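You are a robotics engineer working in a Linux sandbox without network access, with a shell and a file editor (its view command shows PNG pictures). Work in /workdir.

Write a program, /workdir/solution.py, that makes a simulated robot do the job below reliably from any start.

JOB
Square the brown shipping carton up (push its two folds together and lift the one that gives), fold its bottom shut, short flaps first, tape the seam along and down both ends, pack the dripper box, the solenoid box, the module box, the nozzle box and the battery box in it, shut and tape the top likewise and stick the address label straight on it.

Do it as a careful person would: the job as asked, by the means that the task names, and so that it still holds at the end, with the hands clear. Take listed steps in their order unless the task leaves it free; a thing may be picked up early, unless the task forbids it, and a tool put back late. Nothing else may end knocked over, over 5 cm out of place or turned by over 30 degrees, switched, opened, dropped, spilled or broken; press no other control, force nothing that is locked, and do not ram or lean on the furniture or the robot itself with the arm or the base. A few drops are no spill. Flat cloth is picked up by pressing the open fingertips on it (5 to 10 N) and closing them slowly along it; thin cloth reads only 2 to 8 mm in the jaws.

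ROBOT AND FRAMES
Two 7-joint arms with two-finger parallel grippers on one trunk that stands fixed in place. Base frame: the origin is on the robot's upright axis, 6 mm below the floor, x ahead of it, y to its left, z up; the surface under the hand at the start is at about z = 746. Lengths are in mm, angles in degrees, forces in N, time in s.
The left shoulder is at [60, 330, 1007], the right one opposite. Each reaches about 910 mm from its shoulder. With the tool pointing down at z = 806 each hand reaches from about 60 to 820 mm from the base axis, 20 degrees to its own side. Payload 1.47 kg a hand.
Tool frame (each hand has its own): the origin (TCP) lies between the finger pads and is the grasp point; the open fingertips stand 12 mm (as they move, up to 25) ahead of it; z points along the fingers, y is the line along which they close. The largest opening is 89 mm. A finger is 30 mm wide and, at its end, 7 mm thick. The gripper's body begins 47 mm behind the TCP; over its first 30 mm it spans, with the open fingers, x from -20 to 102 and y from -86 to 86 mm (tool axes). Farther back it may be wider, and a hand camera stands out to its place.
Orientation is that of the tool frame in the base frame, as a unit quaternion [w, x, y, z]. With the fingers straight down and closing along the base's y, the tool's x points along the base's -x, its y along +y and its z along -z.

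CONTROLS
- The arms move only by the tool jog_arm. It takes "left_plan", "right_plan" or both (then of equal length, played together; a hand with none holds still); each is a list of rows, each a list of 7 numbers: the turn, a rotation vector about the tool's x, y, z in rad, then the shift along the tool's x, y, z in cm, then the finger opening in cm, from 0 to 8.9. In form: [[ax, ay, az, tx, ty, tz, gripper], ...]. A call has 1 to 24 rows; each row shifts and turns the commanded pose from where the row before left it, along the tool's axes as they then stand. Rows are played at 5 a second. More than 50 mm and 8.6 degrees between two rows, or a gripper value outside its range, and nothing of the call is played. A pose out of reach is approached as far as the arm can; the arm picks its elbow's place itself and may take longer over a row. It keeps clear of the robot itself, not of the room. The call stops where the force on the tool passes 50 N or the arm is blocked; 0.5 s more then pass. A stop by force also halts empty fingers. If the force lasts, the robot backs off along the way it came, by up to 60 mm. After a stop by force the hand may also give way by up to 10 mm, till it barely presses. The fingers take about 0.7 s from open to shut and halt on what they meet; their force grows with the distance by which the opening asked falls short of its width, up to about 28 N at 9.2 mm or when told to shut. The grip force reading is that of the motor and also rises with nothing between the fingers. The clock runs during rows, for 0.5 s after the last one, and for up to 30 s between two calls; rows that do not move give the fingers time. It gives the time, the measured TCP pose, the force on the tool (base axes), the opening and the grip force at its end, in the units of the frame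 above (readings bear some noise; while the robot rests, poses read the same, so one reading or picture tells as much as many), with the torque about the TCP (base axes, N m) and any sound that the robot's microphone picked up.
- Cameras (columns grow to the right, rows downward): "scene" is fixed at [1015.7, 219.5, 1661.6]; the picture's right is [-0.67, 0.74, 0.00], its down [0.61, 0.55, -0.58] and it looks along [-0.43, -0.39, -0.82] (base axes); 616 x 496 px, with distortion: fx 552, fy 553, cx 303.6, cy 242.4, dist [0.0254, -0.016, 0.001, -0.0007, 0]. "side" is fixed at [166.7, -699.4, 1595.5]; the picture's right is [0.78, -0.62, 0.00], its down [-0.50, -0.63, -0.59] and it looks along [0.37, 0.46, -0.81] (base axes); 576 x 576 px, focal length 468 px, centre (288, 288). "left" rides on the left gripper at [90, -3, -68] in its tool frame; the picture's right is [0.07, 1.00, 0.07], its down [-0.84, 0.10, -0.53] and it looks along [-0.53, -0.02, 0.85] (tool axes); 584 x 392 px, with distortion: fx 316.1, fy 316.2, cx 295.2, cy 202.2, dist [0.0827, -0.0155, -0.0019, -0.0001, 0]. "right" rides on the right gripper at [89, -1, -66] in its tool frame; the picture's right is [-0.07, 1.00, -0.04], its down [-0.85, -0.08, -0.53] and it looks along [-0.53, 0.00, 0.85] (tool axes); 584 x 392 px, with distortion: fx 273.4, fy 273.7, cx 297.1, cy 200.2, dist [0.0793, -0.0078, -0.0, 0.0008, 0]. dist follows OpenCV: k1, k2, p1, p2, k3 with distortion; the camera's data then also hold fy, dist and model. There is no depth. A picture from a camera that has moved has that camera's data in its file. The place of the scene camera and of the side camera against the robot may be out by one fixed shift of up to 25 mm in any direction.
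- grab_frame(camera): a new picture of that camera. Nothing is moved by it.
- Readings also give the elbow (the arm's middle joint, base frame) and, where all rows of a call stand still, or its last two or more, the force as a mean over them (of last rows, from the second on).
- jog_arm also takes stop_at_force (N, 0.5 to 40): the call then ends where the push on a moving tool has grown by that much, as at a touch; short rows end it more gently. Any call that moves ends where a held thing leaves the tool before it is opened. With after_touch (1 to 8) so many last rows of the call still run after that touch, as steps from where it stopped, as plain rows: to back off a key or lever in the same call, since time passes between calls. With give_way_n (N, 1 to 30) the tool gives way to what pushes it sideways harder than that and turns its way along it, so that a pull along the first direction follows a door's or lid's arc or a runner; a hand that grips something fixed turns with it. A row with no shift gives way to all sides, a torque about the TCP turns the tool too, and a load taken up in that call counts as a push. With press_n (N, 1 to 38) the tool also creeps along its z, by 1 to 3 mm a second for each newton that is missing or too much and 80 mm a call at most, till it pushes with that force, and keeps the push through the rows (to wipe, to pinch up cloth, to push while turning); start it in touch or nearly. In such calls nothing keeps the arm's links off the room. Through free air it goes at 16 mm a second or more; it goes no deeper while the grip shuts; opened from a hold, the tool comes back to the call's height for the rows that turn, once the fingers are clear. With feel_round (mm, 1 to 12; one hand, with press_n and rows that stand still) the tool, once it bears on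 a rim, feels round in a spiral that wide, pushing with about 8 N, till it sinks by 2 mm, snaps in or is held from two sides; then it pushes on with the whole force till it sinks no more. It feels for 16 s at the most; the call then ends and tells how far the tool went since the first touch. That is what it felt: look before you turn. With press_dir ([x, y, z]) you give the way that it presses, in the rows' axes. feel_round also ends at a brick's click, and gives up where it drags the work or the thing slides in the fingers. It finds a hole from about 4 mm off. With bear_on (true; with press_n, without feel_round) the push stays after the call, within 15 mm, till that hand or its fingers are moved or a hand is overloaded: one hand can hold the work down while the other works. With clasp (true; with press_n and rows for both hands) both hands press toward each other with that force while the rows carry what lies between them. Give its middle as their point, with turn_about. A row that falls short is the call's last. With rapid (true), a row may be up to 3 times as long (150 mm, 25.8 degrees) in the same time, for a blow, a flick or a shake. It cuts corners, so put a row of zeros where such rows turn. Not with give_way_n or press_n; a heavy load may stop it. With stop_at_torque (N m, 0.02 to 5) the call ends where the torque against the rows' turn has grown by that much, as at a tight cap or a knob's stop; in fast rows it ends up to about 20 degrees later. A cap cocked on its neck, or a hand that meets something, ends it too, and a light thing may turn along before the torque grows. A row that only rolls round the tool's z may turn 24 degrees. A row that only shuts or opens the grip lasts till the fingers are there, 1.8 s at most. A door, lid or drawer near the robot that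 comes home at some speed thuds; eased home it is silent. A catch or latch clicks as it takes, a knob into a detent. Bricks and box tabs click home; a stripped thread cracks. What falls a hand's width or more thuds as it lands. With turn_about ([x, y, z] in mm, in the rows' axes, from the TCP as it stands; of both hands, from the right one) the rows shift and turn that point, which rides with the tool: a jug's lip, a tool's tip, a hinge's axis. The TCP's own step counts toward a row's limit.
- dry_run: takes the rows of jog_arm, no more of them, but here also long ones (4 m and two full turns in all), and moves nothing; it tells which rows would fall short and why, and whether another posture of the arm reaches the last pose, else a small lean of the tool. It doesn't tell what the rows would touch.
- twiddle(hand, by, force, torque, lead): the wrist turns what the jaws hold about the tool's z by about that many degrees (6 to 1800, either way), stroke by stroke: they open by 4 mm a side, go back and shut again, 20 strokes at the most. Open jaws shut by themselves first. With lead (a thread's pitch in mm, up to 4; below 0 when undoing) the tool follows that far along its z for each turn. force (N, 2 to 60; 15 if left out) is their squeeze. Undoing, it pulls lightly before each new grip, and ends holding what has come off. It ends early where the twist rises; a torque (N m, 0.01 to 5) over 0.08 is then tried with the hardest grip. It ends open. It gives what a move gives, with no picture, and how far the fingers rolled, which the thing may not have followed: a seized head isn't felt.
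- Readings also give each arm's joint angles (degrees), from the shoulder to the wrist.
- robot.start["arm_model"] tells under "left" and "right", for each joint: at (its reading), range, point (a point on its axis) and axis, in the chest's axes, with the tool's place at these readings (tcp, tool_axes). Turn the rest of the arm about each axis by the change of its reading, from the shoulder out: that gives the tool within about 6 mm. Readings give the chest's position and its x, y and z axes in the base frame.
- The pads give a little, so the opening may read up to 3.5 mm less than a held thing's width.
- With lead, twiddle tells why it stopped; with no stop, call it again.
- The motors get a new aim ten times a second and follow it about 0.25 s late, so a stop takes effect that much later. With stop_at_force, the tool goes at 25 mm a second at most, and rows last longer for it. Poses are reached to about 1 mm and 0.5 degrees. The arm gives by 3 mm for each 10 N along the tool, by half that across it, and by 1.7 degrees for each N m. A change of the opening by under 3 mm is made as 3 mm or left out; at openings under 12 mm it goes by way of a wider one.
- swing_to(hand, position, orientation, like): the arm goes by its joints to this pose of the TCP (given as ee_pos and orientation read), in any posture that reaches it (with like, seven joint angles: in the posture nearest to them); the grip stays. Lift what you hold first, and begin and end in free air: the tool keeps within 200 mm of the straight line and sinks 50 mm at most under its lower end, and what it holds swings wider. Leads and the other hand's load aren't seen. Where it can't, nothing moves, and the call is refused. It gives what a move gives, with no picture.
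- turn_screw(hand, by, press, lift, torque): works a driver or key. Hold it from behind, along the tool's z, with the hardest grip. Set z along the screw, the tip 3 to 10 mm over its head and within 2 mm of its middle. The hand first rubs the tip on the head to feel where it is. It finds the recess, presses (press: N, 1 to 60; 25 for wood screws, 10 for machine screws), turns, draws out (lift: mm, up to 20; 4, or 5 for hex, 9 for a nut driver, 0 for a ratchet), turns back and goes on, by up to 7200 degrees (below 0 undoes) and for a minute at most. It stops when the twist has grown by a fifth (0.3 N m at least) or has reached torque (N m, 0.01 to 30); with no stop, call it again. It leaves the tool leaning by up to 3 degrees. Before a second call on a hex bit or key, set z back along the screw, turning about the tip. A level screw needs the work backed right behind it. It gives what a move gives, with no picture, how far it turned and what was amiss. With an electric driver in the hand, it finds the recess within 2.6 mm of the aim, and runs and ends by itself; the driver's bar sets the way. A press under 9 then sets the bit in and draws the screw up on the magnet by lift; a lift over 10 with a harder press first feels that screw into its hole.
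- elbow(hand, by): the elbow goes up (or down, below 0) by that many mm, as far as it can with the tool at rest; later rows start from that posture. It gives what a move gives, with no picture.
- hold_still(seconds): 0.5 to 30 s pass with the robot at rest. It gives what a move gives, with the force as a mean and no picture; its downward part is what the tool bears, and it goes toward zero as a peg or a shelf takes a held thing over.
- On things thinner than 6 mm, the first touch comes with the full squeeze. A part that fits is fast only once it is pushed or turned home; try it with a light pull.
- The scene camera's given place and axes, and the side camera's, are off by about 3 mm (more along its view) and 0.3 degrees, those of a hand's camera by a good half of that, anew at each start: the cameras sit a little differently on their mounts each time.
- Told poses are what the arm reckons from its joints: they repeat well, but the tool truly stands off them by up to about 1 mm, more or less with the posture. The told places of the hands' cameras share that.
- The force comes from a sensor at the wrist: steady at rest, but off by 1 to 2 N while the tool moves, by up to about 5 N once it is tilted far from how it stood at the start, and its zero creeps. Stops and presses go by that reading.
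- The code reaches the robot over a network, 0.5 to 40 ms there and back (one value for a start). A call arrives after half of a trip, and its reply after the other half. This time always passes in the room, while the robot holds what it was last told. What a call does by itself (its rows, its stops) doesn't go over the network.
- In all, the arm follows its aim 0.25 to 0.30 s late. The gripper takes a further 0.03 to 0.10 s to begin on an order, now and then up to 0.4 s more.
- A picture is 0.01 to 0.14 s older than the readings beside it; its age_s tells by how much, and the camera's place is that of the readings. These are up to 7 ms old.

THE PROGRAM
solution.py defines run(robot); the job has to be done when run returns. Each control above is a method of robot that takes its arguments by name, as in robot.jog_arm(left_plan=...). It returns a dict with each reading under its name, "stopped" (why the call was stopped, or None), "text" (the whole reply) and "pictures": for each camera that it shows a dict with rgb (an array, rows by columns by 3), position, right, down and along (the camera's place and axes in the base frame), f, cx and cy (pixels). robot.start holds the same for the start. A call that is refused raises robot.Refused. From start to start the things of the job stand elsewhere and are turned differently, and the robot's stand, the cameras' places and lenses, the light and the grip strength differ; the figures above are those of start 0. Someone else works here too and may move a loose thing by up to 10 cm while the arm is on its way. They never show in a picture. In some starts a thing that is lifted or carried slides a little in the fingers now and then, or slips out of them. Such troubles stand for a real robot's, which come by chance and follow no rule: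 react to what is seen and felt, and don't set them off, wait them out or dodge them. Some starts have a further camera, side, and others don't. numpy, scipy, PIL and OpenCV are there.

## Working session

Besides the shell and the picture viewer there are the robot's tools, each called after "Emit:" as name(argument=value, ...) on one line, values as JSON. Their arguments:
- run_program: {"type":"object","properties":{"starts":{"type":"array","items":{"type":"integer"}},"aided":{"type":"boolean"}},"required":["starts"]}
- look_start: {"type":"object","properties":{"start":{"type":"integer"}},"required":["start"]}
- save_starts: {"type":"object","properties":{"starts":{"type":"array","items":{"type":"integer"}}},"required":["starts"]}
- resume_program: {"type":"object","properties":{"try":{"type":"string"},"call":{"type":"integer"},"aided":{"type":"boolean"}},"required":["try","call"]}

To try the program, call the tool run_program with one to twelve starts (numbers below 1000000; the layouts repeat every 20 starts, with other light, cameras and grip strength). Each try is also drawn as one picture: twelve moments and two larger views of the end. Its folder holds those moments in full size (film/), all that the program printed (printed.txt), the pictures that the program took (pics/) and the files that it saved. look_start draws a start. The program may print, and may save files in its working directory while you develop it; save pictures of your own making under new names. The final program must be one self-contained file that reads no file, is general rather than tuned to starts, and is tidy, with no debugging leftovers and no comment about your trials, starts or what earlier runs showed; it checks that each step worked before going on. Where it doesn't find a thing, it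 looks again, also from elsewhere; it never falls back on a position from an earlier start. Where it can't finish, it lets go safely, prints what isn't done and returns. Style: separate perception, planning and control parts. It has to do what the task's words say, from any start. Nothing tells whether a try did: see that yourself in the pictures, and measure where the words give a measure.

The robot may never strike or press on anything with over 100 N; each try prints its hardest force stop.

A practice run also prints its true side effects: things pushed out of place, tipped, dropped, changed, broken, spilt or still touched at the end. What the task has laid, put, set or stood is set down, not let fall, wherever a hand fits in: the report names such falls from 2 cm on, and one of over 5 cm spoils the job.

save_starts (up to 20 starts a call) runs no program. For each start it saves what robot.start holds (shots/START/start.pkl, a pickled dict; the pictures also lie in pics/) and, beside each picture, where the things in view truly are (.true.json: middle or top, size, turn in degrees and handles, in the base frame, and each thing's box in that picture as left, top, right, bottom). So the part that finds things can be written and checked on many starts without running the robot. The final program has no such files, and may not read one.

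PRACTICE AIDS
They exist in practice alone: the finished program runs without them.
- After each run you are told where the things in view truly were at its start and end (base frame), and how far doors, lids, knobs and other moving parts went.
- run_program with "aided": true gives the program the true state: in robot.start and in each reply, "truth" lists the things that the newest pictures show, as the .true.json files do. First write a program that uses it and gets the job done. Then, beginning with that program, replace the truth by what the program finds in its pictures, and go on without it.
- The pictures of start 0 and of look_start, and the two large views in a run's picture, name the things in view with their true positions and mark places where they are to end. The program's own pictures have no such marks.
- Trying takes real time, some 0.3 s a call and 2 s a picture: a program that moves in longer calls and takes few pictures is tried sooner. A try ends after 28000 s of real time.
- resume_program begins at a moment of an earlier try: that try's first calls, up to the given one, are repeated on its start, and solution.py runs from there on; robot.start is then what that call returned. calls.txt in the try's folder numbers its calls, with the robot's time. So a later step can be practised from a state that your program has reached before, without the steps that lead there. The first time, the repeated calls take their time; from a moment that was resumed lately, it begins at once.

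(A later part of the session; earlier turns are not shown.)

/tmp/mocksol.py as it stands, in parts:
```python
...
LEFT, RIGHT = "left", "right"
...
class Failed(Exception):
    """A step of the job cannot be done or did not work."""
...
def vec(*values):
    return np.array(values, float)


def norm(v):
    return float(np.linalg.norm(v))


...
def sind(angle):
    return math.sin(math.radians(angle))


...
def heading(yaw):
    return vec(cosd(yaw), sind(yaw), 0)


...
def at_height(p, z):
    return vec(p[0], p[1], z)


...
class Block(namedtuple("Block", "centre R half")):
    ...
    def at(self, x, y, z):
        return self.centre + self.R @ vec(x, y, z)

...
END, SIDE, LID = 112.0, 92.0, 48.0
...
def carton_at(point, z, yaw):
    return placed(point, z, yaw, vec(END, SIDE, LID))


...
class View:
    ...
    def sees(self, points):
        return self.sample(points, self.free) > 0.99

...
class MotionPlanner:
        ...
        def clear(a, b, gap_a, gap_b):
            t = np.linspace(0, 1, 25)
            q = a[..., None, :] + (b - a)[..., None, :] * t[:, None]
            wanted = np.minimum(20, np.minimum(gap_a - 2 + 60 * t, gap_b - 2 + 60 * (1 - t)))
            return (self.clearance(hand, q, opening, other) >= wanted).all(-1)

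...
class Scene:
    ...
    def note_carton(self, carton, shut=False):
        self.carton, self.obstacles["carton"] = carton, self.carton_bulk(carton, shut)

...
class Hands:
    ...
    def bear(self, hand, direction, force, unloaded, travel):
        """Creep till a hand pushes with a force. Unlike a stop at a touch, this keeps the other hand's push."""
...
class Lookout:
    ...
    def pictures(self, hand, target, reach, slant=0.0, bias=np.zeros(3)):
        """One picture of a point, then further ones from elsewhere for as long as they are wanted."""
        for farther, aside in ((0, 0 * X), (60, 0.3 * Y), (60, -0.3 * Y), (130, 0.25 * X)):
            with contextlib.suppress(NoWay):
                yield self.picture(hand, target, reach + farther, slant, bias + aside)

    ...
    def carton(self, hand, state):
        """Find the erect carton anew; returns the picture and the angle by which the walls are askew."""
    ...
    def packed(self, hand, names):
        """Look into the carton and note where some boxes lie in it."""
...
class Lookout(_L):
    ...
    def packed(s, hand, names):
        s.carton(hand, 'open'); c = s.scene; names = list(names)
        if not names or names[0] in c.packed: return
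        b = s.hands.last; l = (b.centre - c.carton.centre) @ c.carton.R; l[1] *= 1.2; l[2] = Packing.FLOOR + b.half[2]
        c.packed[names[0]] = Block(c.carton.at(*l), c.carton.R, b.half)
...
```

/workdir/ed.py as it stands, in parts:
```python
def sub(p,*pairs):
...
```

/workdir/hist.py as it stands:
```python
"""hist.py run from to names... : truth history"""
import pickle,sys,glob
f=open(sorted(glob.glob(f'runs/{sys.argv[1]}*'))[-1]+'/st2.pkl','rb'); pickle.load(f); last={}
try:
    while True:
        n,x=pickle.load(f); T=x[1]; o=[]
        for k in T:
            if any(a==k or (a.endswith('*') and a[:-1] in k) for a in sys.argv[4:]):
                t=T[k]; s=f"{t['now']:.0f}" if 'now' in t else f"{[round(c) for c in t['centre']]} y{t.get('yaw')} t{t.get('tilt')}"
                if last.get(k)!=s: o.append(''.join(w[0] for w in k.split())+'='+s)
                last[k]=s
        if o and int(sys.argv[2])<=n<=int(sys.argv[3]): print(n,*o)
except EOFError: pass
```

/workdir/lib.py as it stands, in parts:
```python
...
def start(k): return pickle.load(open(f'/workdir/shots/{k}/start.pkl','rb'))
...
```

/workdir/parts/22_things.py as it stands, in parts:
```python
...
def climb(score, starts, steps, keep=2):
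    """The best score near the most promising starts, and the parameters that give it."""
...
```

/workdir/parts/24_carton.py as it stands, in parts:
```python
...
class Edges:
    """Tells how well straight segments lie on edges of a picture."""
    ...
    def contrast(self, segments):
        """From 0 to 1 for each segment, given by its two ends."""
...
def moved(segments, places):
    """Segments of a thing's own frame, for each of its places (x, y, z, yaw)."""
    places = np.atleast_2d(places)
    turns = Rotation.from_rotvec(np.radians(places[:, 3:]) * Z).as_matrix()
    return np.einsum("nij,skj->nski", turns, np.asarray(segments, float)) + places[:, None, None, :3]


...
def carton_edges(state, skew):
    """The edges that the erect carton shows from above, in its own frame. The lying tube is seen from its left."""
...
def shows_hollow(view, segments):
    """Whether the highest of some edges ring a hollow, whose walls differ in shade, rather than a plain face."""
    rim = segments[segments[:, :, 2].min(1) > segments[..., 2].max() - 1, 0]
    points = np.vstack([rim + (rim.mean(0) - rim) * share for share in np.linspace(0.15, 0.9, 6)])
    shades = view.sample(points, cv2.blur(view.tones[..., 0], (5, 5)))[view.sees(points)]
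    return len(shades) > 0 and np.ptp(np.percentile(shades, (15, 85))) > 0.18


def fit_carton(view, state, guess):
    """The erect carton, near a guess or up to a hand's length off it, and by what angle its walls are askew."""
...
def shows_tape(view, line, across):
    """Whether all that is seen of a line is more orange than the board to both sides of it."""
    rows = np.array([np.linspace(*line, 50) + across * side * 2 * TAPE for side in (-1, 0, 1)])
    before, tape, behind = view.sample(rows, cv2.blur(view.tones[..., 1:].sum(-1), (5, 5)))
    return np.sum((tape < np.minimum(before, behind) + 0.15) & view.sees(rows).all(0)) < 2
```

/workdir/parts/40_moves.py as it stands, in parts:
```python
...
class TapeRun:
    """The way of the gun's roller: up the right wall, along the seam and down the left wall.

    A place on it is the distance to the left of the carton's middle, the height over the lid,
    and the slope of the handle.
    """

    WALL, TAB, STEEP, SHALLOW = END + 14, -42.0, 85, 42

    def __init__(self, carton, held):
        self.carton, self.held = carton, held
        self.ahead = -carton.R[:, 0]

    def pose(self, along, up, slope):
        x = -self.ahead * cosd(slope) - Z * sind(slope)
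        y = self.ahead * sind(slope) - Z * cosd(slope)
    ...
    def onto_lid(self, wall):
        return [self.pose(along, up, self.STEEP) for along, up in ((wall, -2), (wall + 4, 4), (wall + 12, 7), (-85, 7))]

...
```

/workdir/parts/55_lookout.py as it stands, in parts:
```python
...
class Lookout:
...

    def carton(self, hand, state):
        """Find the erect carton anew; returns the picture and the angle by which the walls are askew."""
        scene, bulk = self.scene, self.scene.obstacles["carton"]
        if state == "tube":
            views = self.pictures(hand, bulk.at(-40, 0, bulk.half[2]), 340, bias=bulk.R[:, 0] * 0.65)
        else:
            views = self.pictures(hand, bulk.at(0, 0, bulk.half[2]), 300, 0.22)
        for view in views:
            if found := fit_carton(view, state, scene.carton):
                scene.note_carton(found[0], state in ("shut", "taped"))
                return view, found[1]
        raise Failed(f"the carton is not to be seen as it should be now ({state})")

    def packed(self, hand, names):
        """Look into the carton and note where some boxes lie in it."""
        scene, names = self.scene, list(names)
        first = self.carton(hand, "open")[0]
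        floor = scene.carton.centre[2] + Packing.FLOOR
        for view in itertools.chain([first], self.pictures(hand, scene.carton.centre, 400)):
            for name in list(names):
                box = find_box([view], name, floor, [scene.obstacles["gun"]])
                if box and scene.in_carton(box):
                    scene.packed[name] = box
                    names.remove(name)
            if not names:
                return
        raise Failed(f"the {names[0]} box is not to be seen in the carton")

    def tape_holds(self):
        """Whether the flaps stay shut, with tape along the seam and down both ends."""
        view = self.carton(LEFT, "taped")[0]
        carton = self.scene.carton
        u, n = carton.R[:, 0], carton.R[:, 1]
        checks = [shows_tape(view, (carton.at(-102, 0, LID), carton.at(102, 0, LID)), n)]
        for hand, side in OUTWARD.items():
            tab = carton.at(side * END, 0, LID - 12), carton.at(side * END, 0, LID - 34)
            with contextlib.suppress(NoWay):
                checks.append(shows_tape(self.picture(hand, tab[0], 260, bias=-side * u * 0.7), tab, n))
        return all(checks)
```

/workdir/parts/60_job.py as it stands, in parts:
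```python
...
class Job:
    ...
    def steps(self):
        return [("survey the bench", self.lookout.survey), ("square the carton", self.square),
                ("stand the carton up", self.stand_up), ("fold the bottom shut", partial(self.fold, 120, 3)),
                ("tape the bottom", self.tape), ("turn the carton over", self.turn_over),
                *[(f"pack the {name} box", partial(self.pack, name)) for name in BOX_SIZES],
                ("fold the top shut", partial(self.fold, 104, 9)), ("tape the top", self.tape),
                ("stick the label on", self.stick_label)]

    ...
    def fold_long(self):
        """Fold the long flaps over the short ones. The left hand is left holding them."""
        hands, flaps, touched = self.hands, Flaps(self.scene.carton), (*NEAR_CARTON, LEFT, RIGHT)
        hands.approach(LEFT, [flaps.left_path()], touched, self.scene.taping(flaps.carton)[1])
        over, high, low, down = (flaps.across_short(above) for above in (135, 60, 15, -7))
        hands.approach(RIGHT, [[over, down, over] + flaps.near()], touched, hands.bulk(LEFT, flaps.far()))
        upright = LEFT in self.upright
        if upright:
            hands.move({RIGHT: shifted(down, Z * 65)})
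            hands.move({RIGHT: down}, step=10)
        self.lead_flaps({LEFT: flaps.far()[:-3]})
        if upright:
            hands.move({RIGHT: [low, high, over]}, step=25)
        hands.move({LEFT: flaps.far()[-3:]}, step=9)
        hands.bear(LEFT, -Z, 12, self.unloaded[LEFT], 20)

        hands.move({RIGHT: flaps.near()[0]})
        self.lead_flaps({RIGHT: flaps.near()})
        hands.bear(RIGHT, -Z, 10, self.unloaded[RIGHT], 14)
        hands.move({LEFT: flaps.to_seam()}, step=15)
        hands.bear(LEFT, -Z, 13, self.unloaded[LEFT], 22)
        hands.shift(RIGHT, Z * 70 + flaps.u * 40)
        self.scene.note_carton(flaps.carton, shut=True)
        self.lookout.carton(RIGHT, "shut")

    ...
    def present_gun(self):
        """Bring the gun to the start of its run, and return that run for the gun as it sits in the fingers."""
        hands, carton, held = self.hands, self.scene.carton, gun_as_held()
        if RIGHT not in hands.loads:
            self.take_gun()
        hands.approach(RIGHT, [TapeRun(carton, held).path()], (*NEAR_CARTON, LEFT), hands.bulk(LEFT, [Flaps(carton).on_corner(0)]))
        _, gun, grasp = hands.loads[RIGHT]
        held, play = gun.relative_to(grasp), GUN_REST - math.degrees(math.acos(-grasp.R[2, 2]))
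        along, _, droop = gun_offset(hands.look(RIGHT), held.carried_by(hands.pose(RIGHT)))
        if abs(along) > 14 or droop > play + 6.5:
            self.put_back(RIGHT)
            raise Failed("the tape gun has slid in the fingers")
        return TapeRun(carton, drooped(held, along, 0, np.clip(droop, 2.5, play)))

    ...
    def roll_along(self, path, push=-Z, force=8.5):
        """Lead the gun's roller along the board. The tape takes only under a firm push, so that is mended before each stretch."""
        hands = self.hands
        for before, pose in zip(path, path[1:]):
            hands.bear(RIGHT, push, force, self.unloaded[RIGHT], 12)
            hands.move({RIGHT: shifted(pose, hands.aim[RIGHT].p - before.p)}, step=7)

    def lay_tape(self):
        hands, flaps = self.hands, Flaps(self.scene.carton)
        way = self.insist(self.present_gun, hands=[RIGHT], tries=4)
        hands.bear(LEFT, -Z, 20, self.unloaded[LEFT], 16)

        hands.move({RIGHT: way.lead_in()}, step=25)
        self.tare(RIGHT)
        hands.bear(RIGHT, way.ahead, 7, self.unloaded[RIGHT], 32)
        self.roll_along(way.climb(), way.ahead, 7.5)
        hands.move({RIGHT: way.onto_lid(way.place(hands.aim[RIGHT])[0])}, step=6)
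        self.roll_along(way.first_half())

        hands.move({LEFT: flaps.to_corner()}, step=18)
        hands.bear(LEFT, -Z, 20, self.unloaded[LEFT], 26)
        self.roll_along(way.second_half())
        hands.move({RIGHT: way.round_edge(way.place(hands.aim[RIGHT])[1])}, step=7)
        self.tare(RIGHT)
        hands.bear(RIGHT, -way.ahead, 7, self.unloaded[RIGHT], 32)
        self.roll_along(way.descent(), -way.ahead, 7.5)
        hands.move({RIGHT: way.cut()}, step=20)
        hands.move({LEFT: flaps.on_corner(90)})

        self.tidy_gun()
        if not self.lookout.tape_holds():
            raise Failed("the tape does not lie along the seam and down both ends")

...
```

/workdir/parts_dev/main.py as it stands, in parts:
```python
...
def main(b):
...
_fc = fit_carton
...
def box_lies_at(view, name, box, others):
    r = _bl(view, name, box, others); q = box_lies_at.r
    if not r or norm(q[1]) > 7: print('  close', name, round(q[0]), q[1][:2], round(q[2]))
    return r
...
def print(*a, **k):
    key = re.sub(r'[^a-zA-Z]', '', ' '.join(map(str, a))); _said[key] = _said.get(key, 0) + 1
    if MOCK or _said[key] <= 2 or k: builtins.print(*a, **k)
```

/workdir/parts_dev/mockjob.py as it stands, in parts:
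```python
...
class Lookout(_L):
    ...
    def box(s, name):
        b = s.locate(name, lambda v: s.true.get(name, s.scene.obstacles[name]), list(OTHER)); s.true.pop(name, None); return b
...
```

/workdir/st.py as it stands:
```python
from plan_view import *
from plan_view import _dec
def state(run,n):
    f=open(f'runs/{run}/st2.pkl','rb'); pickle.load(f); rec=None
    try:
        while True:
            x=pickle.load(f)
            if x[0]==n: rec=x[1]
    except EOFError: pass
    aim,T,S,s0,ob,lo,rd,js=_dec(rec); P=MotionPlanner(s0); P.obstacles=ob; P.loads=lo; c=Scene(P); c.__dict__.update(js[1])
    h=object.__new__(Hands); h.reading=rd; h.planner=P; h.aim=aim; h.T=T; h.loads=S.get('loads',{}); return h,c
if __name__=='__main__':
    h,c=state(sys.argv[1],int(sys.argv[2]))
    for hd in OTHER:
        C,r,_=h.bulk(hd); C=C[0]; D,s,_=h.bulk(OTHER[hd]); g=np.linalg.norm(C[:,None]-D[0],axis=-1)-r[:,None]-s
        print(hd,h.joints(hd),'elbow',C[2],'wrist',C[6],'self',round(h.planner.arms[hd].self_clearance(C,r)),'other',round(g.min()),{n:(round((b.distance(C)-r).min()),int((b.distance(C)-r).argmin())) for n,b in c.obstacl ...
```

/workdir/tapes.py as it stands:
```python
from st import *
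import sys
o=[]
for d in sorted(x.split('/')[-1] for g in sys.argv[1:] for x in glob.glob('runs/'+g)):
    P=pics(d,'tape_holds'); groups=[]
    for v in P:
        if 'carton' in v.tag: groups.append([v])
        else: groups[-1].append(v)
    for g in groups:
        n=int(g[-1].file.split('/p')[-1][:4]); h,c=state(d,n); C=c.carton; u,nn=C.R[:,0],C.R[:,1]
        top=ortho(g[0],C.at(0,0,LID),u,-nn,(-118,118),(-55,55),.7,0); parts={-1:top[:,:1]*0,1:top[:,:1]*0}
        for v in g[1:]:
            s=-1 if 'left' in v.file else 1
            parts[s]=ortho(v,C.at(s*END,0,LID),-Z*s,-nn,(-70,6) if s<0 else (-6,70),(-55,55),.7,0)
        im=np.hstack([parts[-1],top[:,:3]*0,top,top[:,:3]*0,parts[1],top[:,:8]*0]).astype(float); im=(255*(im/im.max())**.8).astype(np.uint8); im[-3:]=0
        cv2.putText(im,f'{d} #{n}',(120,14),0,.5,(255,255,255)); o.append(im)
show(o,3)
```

```bash
cd /workdir && cat parts/24_carton.py; cat t_carton.py | head -30; cat ed.py
```

```text
def pieces(*corners, length=45):
    """A line through some points, cut into short segments."""
    segments = []
    for a, b in zip(corners, corners[1:]):
        points = np.linspace(a, b, 1 + max(1, round(norm(np.subtract(b, a)) / length)))
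        segments += zip(points, points[1:])
    return segments


class Edges:
    """Tells how well straight segments lie on edges of a picture."""

    def __init__(self, view, blur):
        self.view = view
        tones = cv2.GaussianBlur(view.tones * np.float32((1, 2.5, 2)), (0, 0), blur) * math.hypot(blur, 1)
        self.slopes = [slope * view.free[..., None] for slope in np.gradient(tones, axis=(1, 0))]

    def contrast(self, segments):
        """From 0 to 1 for each segment, given by its two ends."""
        ends = self.view.project(segments)
        start, span = ends[..., 0, :], ends[..., 1, :] - ends[..., 0, :]
        pixels = start[..., None, :] + span[..., None, :] * np.linspace(0.06, 0.94, 8)[:, None]
        dx, dy = (sample_pixels(slope, pixels).mean(-2) for slope in self.slopes)
        step = np.linalg.norm(dx * span[..., 1:] - dy * span[..., :1], axis=-1) / (np.linalg.norm(span, axis=-1) + 3)
        return step / (step + 0.025)


def moved(segments, places):
    """Segments of a thing's own frame, for each of its places (x, y, z, yaw)."""
    places = np.atleast_2d(places)
    turns = Rotation.from_rotvec(np.radians(places[:, 3:]) * Z).as_matrix()
    return np.einsum("nij,skj->nski", turns, np.asarray(segments, float)) + places[:, None, None, :3]


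def slot_candidates(views, z):
    """Places and headings of two dark slots in line, as between the flaps of the flat carton."""
    pitch, found = 2.0, []
    grid = level_grid(vec(500, -150, z), 0, *[np.arange(-520, 520, pitch)] * 2)
    darkness, count = 0, 1e-3
    for view in views:
        thin = cv2.morphologyEx(view.tones[..., 0], cv2.MORPH_BLACKHAT, np.ones((11, 11)))
        board = cv2.blur(colour_masks(view)["wood"].astype(np.float32), (21, 21)) > 0.7
        seen = view.sees(grid)
        darkness = darkness + cv2.dilate(view.sample(grid, np.clip(thin - 0.15, 0, 0.4) * board), np.ones((3, 3))) * seen
        count = count + seen
    darkness, middle = (darkness / count).astype(np.float32), (len(grid) - 1) / 2
    for angle in range(0, 180, 2):
        turn = cv2.getRotationMatrix2D((middle, middle), angle, 1)
        line = cv2.blur(cv2.warpAffine(darkness, turn, darkness.shape, flags=cv2.WARP_INVERSE_MAP), (1, int(80 / pitch)))
        gap = int(FLAP / pitch)
        pair = np.sqrt(np.abs(np.roll(line, gap, 0) * np.roll(line, -gap, 0))) - line
        _, score, _, spot = cv2.minMaxLoc(pair)
        column, row = turn @ (*spot, 1)
        found.append((score, vec(*(grid[0, 0] + pitch * vec(row, column, 0)), angle + 90)))
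    return [place for score, place in sorted(found, key=lambda pair: -pair[0])[:3] if score > 0.06]


def find_flat_carton(views, level):
    """The flat carton. Its slots lie nearer to the fold of the short wall, which tells left from right."""
    left, right, wide = 1 - 2 * SIDE, 2 * END - 5, FLAT_HALF[1]
    outline = pieces((0, wide, 0), (right, wide, -2), (right, -wide, -2), (0, -wide, 0),
                     (left, -wide, -6), (left, wide, -6), (0, wide, 0))
    slots = [segment for x in (-2, 2) for side in (-1, 1) for segment in pieces((x, side * 47, 0), (x, side * 131, 0))]
    places = [place + (0, 0, 0, turn) for place in slot_candidates(views, level + 13) for turn in (0, 180)]
    for blur in (2.0, 0.7):
        edges = [Edges(view, blur) for view in views]
        rated = [climb(lambda x: sum(edge.contrast(moved(outline + slots, np.insert(x, 2, level + 13))).sum() for edge in edges),
                       [np.delete(place, 2)], vec(3, 3, 1)) for place in places]
        places = [np.insert(x, 2, level + 13) for _, x in sorted(rated, key=lambda pair: -pair[0])]
    if not places:
        return None
    *slot, yaw = places[0]
    return placed(slot + heading(yaw) * (left + right) / 2, level + FLAT_HALF[2], wrap(yaw), FLAT_HALF)


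def rectangle(x, y, z):
    return pieces((x, y, z), (-x, y, z), (-x, -y, z), (x, -y, z), (x, y, z))


MOUTH = {"mouth away": 1, "mouth near": -1}     # the carton on its side, with one end taped


def carton_edges(state, skew):
    """The edges that the erect carton shows from above, in its own frame. The lying tube is seen from its left."""
    if state == "tube":
        segments = (rectangle(END - 2, STANDING, SIDE)
                    + pieces((-END, 133, SIDE), (-END, 133, -SIDE), (-END, -133, -SIDE), (-END, -133, SIDE)))
    elif state in MOUTH:
        segments = rectangle(END - 2, SIDE, SIDE) + MOUTH[state] * (STANDING - SIDE) * Y
    elif state == "open":
        segments = 2 * rectangle(END, SIDE, STANDING - 3) + rectangle(END - 4, SIDE - 4, STANDING - 3)
    else:
        segments = rectangle(END, SIDE, LID - 3)
        for y in (-1.3, 1.3) if state == "shut" else (-TAPE, TAPE):
            segments += pieces((-100, y, LID), (100, y, LID))
    segments = np.array(segments, float)
    segments[..., 0] += sind(skew) * segments[..., 2 if state == "tube" else 1]
    return segments


def shows_hollow(view, segments):
    """Whether the highest of some edges ring a hollow, whose walls differ in shade, rather than a plain face."""
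    rim = segments[segments[:, :, 2].min(1) > segments[..., 2].max() - 1, 0]
    points = np.vstack([rim + (rim.mean(0) - rim) * share for share in np.linspace(0.15, 0.9, 6)])
    shades = view.sample(points, cv2.blur(view.tones[..., 0], (5, 5)))[view.sees(points)]
    return len(shades) > 0 and np.ptp(np.percentile(shades, (15, 85))) > 0.18


def fit_carton(view, state, guess):
    """The erect carton, near a guess or up to a hand's length off it, and by what angle its walls are askew."""
    coarse, fine, z = Edges(view, 2.2), Edges(view, 0.8), guess.centre[2]

    def segments(x):
        return moved(carton_edges(state, x[3]), (x[0], x[1], z, x[2]))[0]

    found = []
    for reach, turn in ((24, 8), (126, 32)):
        shifts = np.arange(-reach, reach + 1, 6)
        places = np.array(list(itertools.product(shifts, shifts, [0], [0]))) + (*guess.centre, guess.yaw)
        starts = []
        for angle in range(-turn, turn + 1, 4):
            score = coarse.contrast(moved(carton_edges(state, 0), places + (0, 0, 0, angle))).sum(1)
            starts.append(vec(*places[score.argmax(), :2], guess.yaw + angle, 0))
        if state == "tube":
            starts += [start + (*heading(start[2])[:2] * -SIDE * sind(skew), 0, skew) for start in starts for skew in (-8, 8, 16, 24)]
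        for edges in (coarse, fine):
            starts = [climb(lambda x: edges.contrast(segments(x)).sum(), starts, vec(3, 3, 1.5, 2), 3)[1]]
        x, y, yaw, skew = best = starts[0]
        seen = view.sees(segments(best)).all(1)
        likely = seen.mean() > 0.55 and (state != "open" or shows_hollow(view, segments(best)))
        quality = fine.contrast(segments(best))[seen].mean() if likely else 0
        found.append((quality, (carton_at((x, y), z, yaw), skew)))
        if quality > 0.72:
            break
    quality, result = max(found, key=score_of)
    fit_carton.q = [q for q, _ in found]
    return result if quality > 0.6 else None


def shows_tape(view, line, across):
    """Whether all that is seen of a line is more orange than the board to both sides of it."""
    rows = np.array([np.linspace(*line, 50) + across * side * 2 * TAPE for side in (-1, 0, 1)])
    before, tape, behind = view.sample(rows, cv2.blur(view.tones[..., 1:].sum(-1), (5, 5)))
    return np.sum((tape < np.minimum(before, behind) + 0.15) & view.sees(rows).all(0)) < 2
from lib import *
import sys,time
vs=pics(sys.argv[1],'locate_carton'); rs=np.random.default_rng(1); ims=[]
for v in vs:
    T=v.truth; st='tube' if 'square' in v.tag else 'shut' if 'fold' in v.tag else 'taped' if 'tape' in v.tag else 'open'
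    if 'carton' not in T: print(v.file,'no truth'); continue
    f=vec(*T['carton']['centre']); yaw=-80+wrap(T['carton']['yaw']+80,180)
    if st=='tube':
        a=T['left wall']['now']; c=f+heading(yaw)*91*cosd(a)+Z*91
    else:
        m=v.on_level([[290,150]],f[2]+90)[0]; n=heading(yaw+90); c=f+n*91*np.sign((m-f)@n); a=T.get('left wall',{}).get('now')
    for d in (10,):
        t=time.time(); r=fit_carton(v,st,carton_at(c+rs.choice([-1,1],3)*d,c[2],yaw+rs.choice([-1,1])*d/3.5))
        print(v.file[-26:-4] if d==10 else '',st,a,np.round(fit_carton.q,2).tolist(),r and ((r[0].centre-c)@r[0].R)[:2],r and np.array([r[0].yaw-yaw,r[1]]),f'{time.time()-t:.1f}s',end=' |')
    print()
def sub(p,*pairs):
    import glob
    p=p if '/' in p else glob.glob('/workdir/parts/'+p+'*')[0]; s=open(p).read()
    for a,b in pairs:
        if isinstance(a,tuple):
            i=s.index(a[0]); j=s.index(a[1],i) if a[1] else len(s); s=s[:i]+b+s[j:]
        else:
            assert a in s,a; s=s.replace(a,b)
    open(p,'w').write(s)
```

```bash
cd /workdir && grep -n "fit_carton\|box_lies_at" parts_dev/*.py mock*.py lib.py st.py 2>/dev/null | cut -c1-220; python3 - <<'EOF'
from ed import sub
sub('60',("droop > play + 6.5:","droop > play + 8:"),
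 ("np.clip(droop, 2.5, play)))","(droop + play) / 2))"),
 ("""        hands.bear(RIGHT, way.ahead, 7, self.unloaded[RIGHT], 32)
        self.roll_along(way.climb(), way.ahead, 7.5)""","""        hands.bear(RIGHT, way.ahead, 6.5, self.unloaded[RIGHT], 32)
        self.roll_along(way.climb(), way.ahead, 6.5)"""),
 ('self.lookout.carton(RIGHT, "shut")','self.lookout.carton(RIGHT, "shut", "taped")'))
sub('40',("((wall, -2), (wall + 4, 4), (wall + 12, 7), (-85, 7))","((wall, 4), (wall + 1, 11), (wall + 8, 12), (-96, 10), (-85, 7))"))
sub('55',(("    def carton(self, hand, state):","    def packed("),'''    def carton(self, hand, *states):
        """Find the erect carton anew, in one of some states; returns the picture and the angle by which the walls are askew."""
        scene, bulk = self.scene, self.scene.obstacles["carton"]
        if "tube" in states:
            views = self.pictures(hand, bulk.at(-40, 0, bulk.half[2]), 340, bias=bulk.R[:, 0] * 0.65)
        else:
            views = self.pictures(hand, bulk.at(0, 0, bulk.half[2]), 300, 0.22)
        for view in views:
            if found := find_carton(view, states, scene.carton):
                scene.note_carton(found[0], "taped" in states)
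                return view, found[1]
        raise Failed(f"the carton is not to be seen as it should be now ({states[0]})")

'''))
sub('24',(("def fit_carton(","def shows_tape("),'''def fit_carton(view, state, guess, reach, turn):
    """How well the erect carton fits at best around a guess; with that place, and the angle by which its walls are askew."""
    coarse, fine, z = Edges(view, 2.2), Edges(view, 0.8), guess.centre[2]

    def segments(x):
        return moved(carton_edges(state, x[3]), (x[0], x[1], z, x[2]))[0]

    shifts = np.arange(-reach, reach + 1, 6)
    places = np.array(list(itertools.product(shifts, shifts, [0], [0]))) + (*guess.centre, guess.yaw)
    starts = []
    for angle in range(-turn, turn + 1, 4):
        score = coarse.contrast(moved(carton_edges(state, 0), places + (0, 0, 0, angle))).sum(1)
        starts.append(vec(*places[score.argmax(), :2], guess.yaw + angle, 0))
    if state == "tube":
        starts += [start + (*heading(start[2])[:2] * -SIDE * sind(skew), 0, skew) for start in starts for skew in (-8, 8, 16, 24)]
    for edges in (coarse, fine):
        starts = [climb(lambda x: edges.contrast(segments(x)).sum(), starts, vec(3, 3, 1.5, 2), 3)[1]]
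    x, y, yaw, skew = best = starts[0]
    seen = view.sees(segments(best)).all(1)
    likely = seen.mean() > 0.55 and (state != "open" or shows_hollow(view, segments(best)))
    return fine.contrast(segments(best))[seen].mean() if likely else 0, (carton_at((x, y), z, yaw), skew)


def find_carton(view, states, guess):
    """The erect carton and its skew, near a guess or else up to a hand's length off it."""
    found = []
    for reach, turn in ((24, 8), (126, 32)):
        found += [fit_carton(view, state, guess, reach, turn) for state in states]
        quality, result = max(found, key=score_of)
        if quality > 0.72:
            break
    return result if quality > 0.6 else None


'''))
s=open('parts/24_carton.py').read().rstrip('\n')+'\n\n\n'; open('parts/24_carton.py','w').write(s)
EOF
grep -n "box_lies_at.r" -B12 -A3 parts/22_things.py; python3 tapes.py '078_start93' '078_start66' '078_start68'
```

```text
parts_dev/main.py:22:_fc = fit_carton
parts_dev/main.py:23:def fit_carton(view, state, guess):
parts_dev/main.py:25:    if not r or min(fit_carton.q) < .70 or norm(d) > (20 if state == 'tube' else 10) or abs(r[1]) > (8 if state == 'tube' else 3): print('  fit', state, np.round(fit_carton.q, 2).tolist(), d, r and n
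parts_dev/main.py:32:_bl = box_lies_at
parts_dev/main.py:33:def box_lies_at(view, name, box, others):
parts_dev/main.py:34:    r = _bl(view, name, box, others); q = box_lies_at.r
parts_dev/mockjob.py:24:        G['fit_carton'] = fit; G['shows_tape'] = G['label_lies_at'] = lambda *a: True; G['share'] = lambda *a: 0
parts_dev/mockjob.py:33:        G['box_lies_at'] = lies
101-            if share(seeing, name, box(best).points(8)) > 0.3:
102-                found.append((odds * score / len(seeing), box(best)))
103-    return max(found, key=score_of, default=(0, None))[1]
104-
105-
106-def box_lies_at(view, name, box, others):
107-    """Whether a picture from between the fingers shows a box where it was seen before, as far as other things let it be seen."""
108-    sight = np.linspace(view.position, box.points(20), 20)
109-    view.cover(block for block in others if block.distance(sight).min() < 0)
110-    outlines, start = box_outlines([view], name), vec(*box.centre[:2], box.yaw)
111-    score, best = climb(lambda x: outlines.weight(placed(x, box.centre[2], x[2], box.half).corners(), box.centre) - 3 * norm(x - start),
112-                        [start], vec(6, 6, 8))
113:    box_lies_at.r = score, (at_height(best, 0) - at_height(start, 0)) @ box.R, best[2] - start[2]
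114-    return view.sees(box.points(10)).mean() < 0.15 or score > 0 and norm((best - start)[:2]) < 10
115-
116-
```

View /workdir/v/a.png

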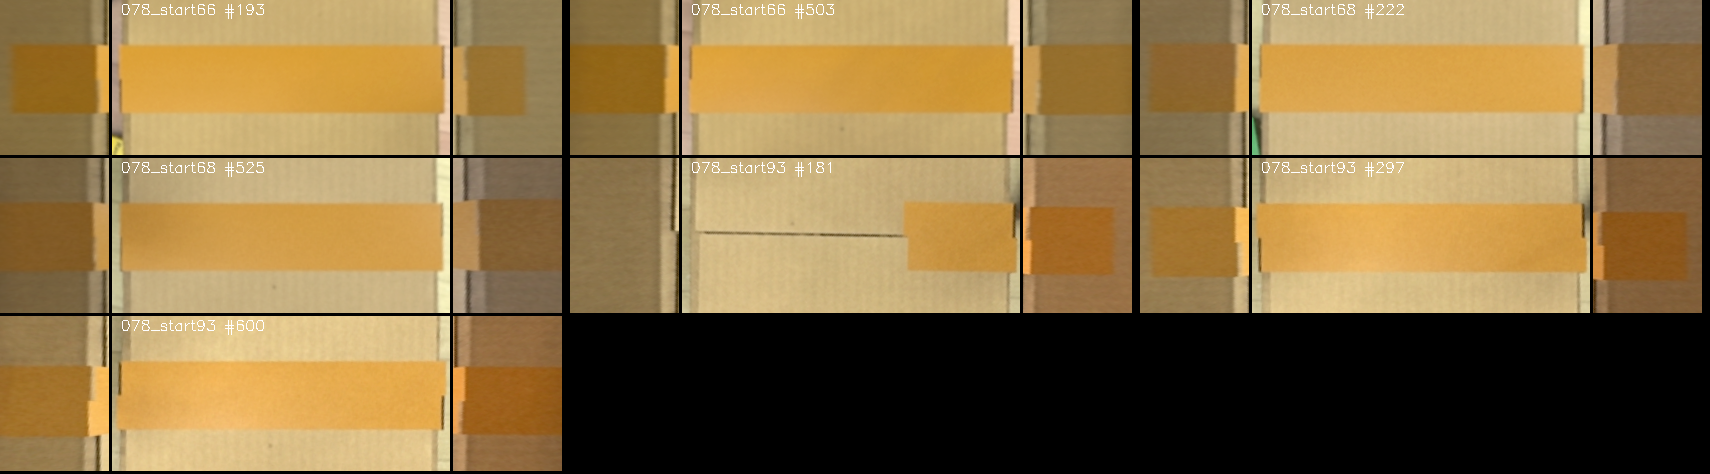

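```bash
cd /workdir; cat parts_dev/main.py | cut -c1-260; sed -n 15,40p parts_dev/mockjob.py | cut -c1-220; grep -n "def note_carton" -A10 parts/45_scene.py
```

```text
def start_job(b):
    j = Job(b); j.done = []
    if b.jobstate: j.__dict__.update(b.jobstate[0]); j.scene.__dict__.update(b.jobstate[1])
    b.job = j; return j
def main(b):
    j = start_job(b)
    for name, step in j.steps():
        if name in j.done: continue
        try: step()
        except Failed:
            print('EXC', ' > '.join(f'{f.name}:{f.lineno}' for f in traceback.extract_tb(sys.exc_info()[2])[1:]), repr(sys.exc_info()[1])[:300], f'#{b.n}')
            if not MOCK: j.let_go()
            return
        j.done.append(name); print(f"== #{b.n} cpu{time.process_time():.0f} {name}" if MOCK else f"#{b.n} {name.replace(' the', '').replace('pack ', '')[:4]};", end='\n' if MOCK else ' ')
        if UNTIL and UNTIL in name: return
    j.clear_hands()
_chosen = chosen
def chosen(rated, wanted, enough=14):
    t = time.process_time(); m, c = first_good(rated, enough); bl = [x for x in ([c] if isinstance(c, Block) else c or []) if isinstance(x, Block)]
    if m < 9 or bl and (MOCK or m < 14) or 'hold' in wanted: print('  chose', wanted[:14], round(m), bl and (bl[-1].centre[:2].round().tolist(), round(bl[-1].yaw)) or '')
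    return _chosen([(m, c)], wanted)
_fc = fit_carton
def fit_carton(view, state, guess):
    r = _fc(view, state, guess); d = r and ((r[0].centre - guess.centre) @ guess.R)[:2]
    if not r or min(fit_carton.q) < .70 or norm(d) > (20 if state == 'tube' else 10) or abs(r[1]) > (8 if state == 'tube' else 3): print('  fit', state, np.round(fit_carton.q, 2).tolist(), d, r and np.array([r[0].yaw - guess.yaw, r[1]]))
    return r
_fg = gun_offset
def gun_offset(view, gun):
    r = _fg(view, gun)
    if norm(r) > 8: print('  gun', r)
    return r
_bl = box_lies_at
def box_lies_at(view, name, box, others):
    r = _bl(view, name, box, others); q = box_lies_at.r
    if not r or norm(q[1]) > 7: print('  close', name, round(q[0]), q[1][:2], round(q[2]))
    return r
_un = Hands.unload; _ld = Hands.load
def _inhand(s, hand, name):
    t = s.T.get({'gun': 'red tape gun', 'label': 'address label'}.get(name, name + ' box'))
    return t and name in BOX_SIZES and [(vec(*t['centre']) - s.pose(hand).p) @ s.pose(hand).R]
def _load(s, hand, name, balls): _ld(s, hand, name, balls); s.S['in'] = _inhand(s, hand, name)
def _unload(s, hand):
    a, c = s.S.get('in'), _inhand(s, hand, s.loads[hand].name)
    if a and c and norm(a[0] - c[0]) > 3 and not MOCK: print(f'  #{s.n} slid', c[0] - a[0])
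    _un(s, hand)
Hands.load, Hands.unload = _load, _unload
import builtins
_said = {}
def print(*a, **k):
    key = re.sub(r'[^a-zA-Z]', '', ' '.join(map(str, a))); _said[key] = _said.get(key, 0) + 1
    if MOCK or _said[key] <= 2 or k: builtins.print(*a, **k)
_L = Lookout
class Lookout(_L):
    def survey(s):
        c = s.scene; ob, c.level, c.bench = mock_scene(K); c.obstacles.update(ob)
        list(s.overviews(SURVEY_SPOTS)); G = globals(); s.true = {}; s.moved = set()
        G['find_flat_carton'] = lambda *a: c.obstacles['carton']; G['find_gun'] = lambda *a: c.obstacles['gun']; G['find_label'] = lambda *a: c.obstacles['label']; G['gun_offset'] = lambda *a: vec(0, 0, 4)
        def fit(view, state, guess):
            k = (K >= 20) * (2 if state == 'tube' else 1 if any(f.name == 'tip_from' for f in traceback.extract_stack()) else .25)
            return carton_at(guess.centre + RNG.normal(0, 3.5 * k, 3), guess.centre[2], guess.yaw + RNG.normal(0, 1.2 * k)), 0
        G['fit_carton'] = fit; G['shows_tape'] = G['label_lies_at'] = lambda *a: True; G['share'] = lambda *a: 0
        def lies(view, name, box, others):
            if K < 20 or name in s.moved or RNG.random() > .2: return True
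            s.moved.add(name)
            for _ in range(60):
                b = placed(box.centre + heading(RNG.uniform(0, 360)) * RNG.uniform(20, 100), box.centre[2], box.yaw + RNG.normal(0, 10), box.half)
                room, inside = room_at(b.points(10), c.bench, c.things(name))
                if room.min() > 12 and inside.min() > 10 and norm((b.centre - c.planner.arms[LEFT].shoulder)[:2]) < 690: s.true[name] = b; break
            return False
        G['box_lies_at'] = lies
    def box(s, name):
        b = s.locate(name, lambda v: s.true.get(name, s.scene.obstacles[name]), list(OTHER)); s.true.pop(name, None); return b
    def packed(s, hand, names):
        s.carton(hand, 'open'); c = s.scene; names = list(names)
        if not names or names[0] in c.packed: return
        b = s.hands.last; l = (b.centre - c.carton.centre) @ c.carton.R; l[1] *= 1.2; l[2] = Packing.FLOOR + b.half[2]
        c.packed[names[0]] = Block(c.carton.at(*l), c.carton.R, b.half)
60:    def note_carton(self, carton, shut=False):
61-        self.carton, self.obstacles["carton"] = carton, self.carton_bulk(carton, shut)
62-
63-    def in_carton(self, box):
64-        return self.obstacles["carton"].distance(box.centre) < -5
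65-
66-    def margin(self, stages):
67-        """How safely both hands could play some stages. Fingers may pass the small things closely."""
68-        paths = whole(stages)
69-        gap = 3 * (hand_gap(paths[LEFT] + paths[RIGHT], self.things("carton")) - 1)
70-        return least(itertools.chain([gap], (self.planner.margin(hand, paths[hand], NEAR_THINGS) for hand in paths)))
```

```bash
cd /workdir && python3 - <<'EOF'
from ed import sub
sub('40',("END + 14, -42.0, 85, 42","END + 14, -51.0, 85, 42"))
sub('55',("carton.at(side * END, 0, LID - 34)","carton.at(side * END, 0, LID - 45)"))
sub('22',("    box_lies_at.r = score, (at_height(best, 0) - at_height(start, 0)) @ box.R, best[2] - start[2]\n",""))
sub('60',('[("survey the bench", self.lookout.survey), ("square the carton", self.square),','[("survey the bench", partial(self.insist, self.lookout.survey)), ("square the carton", self.square),'))
sub('/workdir/parts_dev/main.py',(("_fc = fit_carton","_fg = gun_offset"),'''_fc, _f1, _q = find_carton, fit_carton, []
def fit_carton(*a):
    r = _f1(*a); _q.append(r[0]); return r
def find_carton(view, states, guess):
    _q.clear(); state = states[0]; r = _fc(view, states, guess); d = r and ((r[0].centre - guess.centre) @ guess.R)[:2]
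    if not r or max(_q[:len(states)]) < .70 or norm(d) > (20 if state == 'tube' else 10) or abs(r[1]) > (8 if state == 'tube' else 3): print('  fit', state, np.round(_q, 2).tolist(), d, r and np.array([r[0].yaw - guess.yaw, r[1]]))
    return r
'''),(("_bl = box_lies_at","_un = Hands"),""))
sub('/workdir/parts_dev/mockjob.py',("G['fit_carton'] = fit","G['find_carton'] = fit"),("2 if state == 'tube'","2 if 'tube' in state"))
EOF
./b "" && timeout 560 ./mk 60 61 62 63 64 65 66 67 68 69 70 71 72 73 74 75 76 77 78 79 2>&1 | tail -20
```

```text
75 ok ['left hand out of reach'] 
20 of 20
```

```bash
cd /workdir && cut -c1-200 runs/078_start68/printed.txt | head -30; W=130 ./tr 078_68 268 302 | grep -v "swing"; python3 hist.py 078_start68 268 302 'dripper*' carton | tr '\n' ';'
```

```text
#12 surv; #30 squa; #46 stan; #89 fold; #154 {'heard': 'snap'}
#158 {'stopped': 'stopped in row 15 (right hand): the held thing left the tool; the commanded pose is now the measured one', 'heard': 'thud'}
trying again: the gun has slipped out of the fingers
#177 {'stopped': 'stopped in row 5 (right hand): the held thing left the tool; the commanded pose is now the measured one'}
trying again: the gun has slipped out of the fingers
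trying again: the tape gun is not back in its place
#222 tape; #258 turn; trying again: the dripper does not come to stand where it should
trying again: the dripper does not come to stand where it should
#302 drip; #330 sole; #352 modu;   chose way to take th 6 
  chose room for the n 6 
#379 nozz; #406 batt; #446 fold; #509 {'heard': 'snap'}
#525 tape; #586 stic; #588 end, real 1162s cpu 44s
#268 t447 lift_box.reach | l [391.3 -14.3 890.8] F[-0.3 0.4 -0.2] w62.0 
#269 t448 lift_box.move | l [391.3 -14.2 830.9] F[-0.2 0.1 -0.1] w62.0 
#270 t451 lift_box.move | l [391.3 -14.2 780.5] F[-0.2 -0.4 -0.5] w62.0 
#271 pic left
#272 t452 lift_box.grip_gently | l [391.3 -14.2 780.4] F[-0.3 0.2 -0.1] w49.2 
#273 t453 lift_box.grip_gently | l [391. -14. 780.7] F[-0.7 0.3 -0.2] w48.4 
#274 t454 lift_box.shift | l [391.8 -14.2 790.8] F[-0.5 -0.1 -1. ] w48.4 
#275 t456 lift_box.shift | l [391. -13.8 890.5] F[-0.4 0.2 -1. ] w48.4 
#279 t462 bring_in.reach | l [ 477. -185.7 999.2] F[-0.3 -0.2 -0.7] w48.4 
#280 t464 set_down.move | l [ 477.4 -184.8 970.1] F[-0.1 0. 0.6] w48.4 {'stopped': 'touch'}
#281 t465 clear_hands.withdraw | l [ 477.3 -185.3 1012.4] F[-0.5 -0.1 -0.9] w48.4 
#282 t466 clear_hands.withdraw | r [ 410.1 -448.7 1098.7] F[0.2 0.1 0.1] w59.6 
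#283 t468 picture._approach | l [ 428.4 -144.9 1117.6] F[-0.3 -0.1 -0.9] w48.4 
#284 t469 picture._approach | l [ 429.8 -143.9 1115.7] F[ 0.1 0. -0.8] w48.4 
#285 pic left
#286 t472 bring_in.reach | l [ 477.7 -187.1 998.2] F[-0.5 -0.3 -0.7] w48.4 
#287 t473 bring_in.reach | l [ 476.7 -188.1 998. ] F[-0.3 -0.1 -0.8] w48.4 
#288 t475 set_down.move | l [ 476.5 -187.3 968.6] F[-0.6 -0.3 -1.4] w48.4 {'stopped': 'touch'}
#289 t476 clear_hands.withdraw | l [ 476.6 -187.7 1014. ] F[-0.4 0. -1. ] w48.4 
#290 t477 clear_hands.withdraw | r [ 410.2 -448.6 1100. ] F[0.1 0.3 0.1] w59.6 
#291 t479 picture._approach | l [ 428.3 -145.7 1117.3] F[ 0. -0.3 -0.7] w48.4 
#292 t480 picture._approach | l [ 428. -146.7 1116.1] F[-0.4 -0.4 -0.9] w48.4 
#293 pic left
#294 t482 bring_in.reach | l [ 478.1 -187.4 999.3] F[ 0.3 0. -0.7] w48.4 
#295 t483 bring_in.reach | l [ 476.7 -187.6 997.8] F[-0.1 -0.2 -1.2] w48.4 
#296 t492 set_down.move | l [ 476.2 -187. 797.1] F[-0.7 -0.4 0. ] w48.4 {'stopped': 'touch'}
#297 t493 set_down.grip | l [ 476.2 -187. 797.1] F[-0.1 -0.5 0. ] w56.0 
#298 t494 bring_in.shift | l [ 476.2 -187.1 839.5] F[ 0.3 -0.3 -0.4] w56.0 
#299 t496 bring_in.move | l [ 477.9 -187.2 999.3] F[-0.1 -0.3 0.2] w56.0 
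#300 t498 picture._approach | l [ 430. -145.3 1117.2] F[ 0. -0.4 -0.4] w88.8 
#301 t499 picture._approach | l [ 428.4 -145.8 1115.6] F[ 0.3 0. -0.3] w88.8 
#302 pic left
274 db=[398, -36, 772] y-75.0 t0;275 db=[397, -35, 872] y-75.0 t0;276 db=[588, 54, 1038] y-104.0 t29;277 db=[541, -60, 1007] y177.0 t28;278 db=[482, -162, 980] y100.0 t26;279 db=[481, -162, 981] y100.0 t26;280 db=[482, -161, 952] y100.0 t26;281 db=[482, -162, 994] y100.0 t26;282 db=[481, -162, 995] y100.0 t26;283 db=[432, -138, 1089] y85.0 t37;284 db=[433, -137, 1087] y85.0 t37;286 db=[482, -164, 980] y100.0 t26;287 db=[481, -164, 980] y100.0 t26;288 db=[481, -164, 951] y100.0 t26;289 db=[481, -164, 996] y100.0 t26;291 db=[432, -138, 1089] y85.0 t37;292 db=[431, -140, 1087] y85.0 t37;294 db=[482, -164, 981] y100.0 t26;295 db=[481, -164, 980] y100.0 t26;296 db=[480, -164, 779] y100.0 t26;297 db=[482, -164, 770] y99.0 t0;
```

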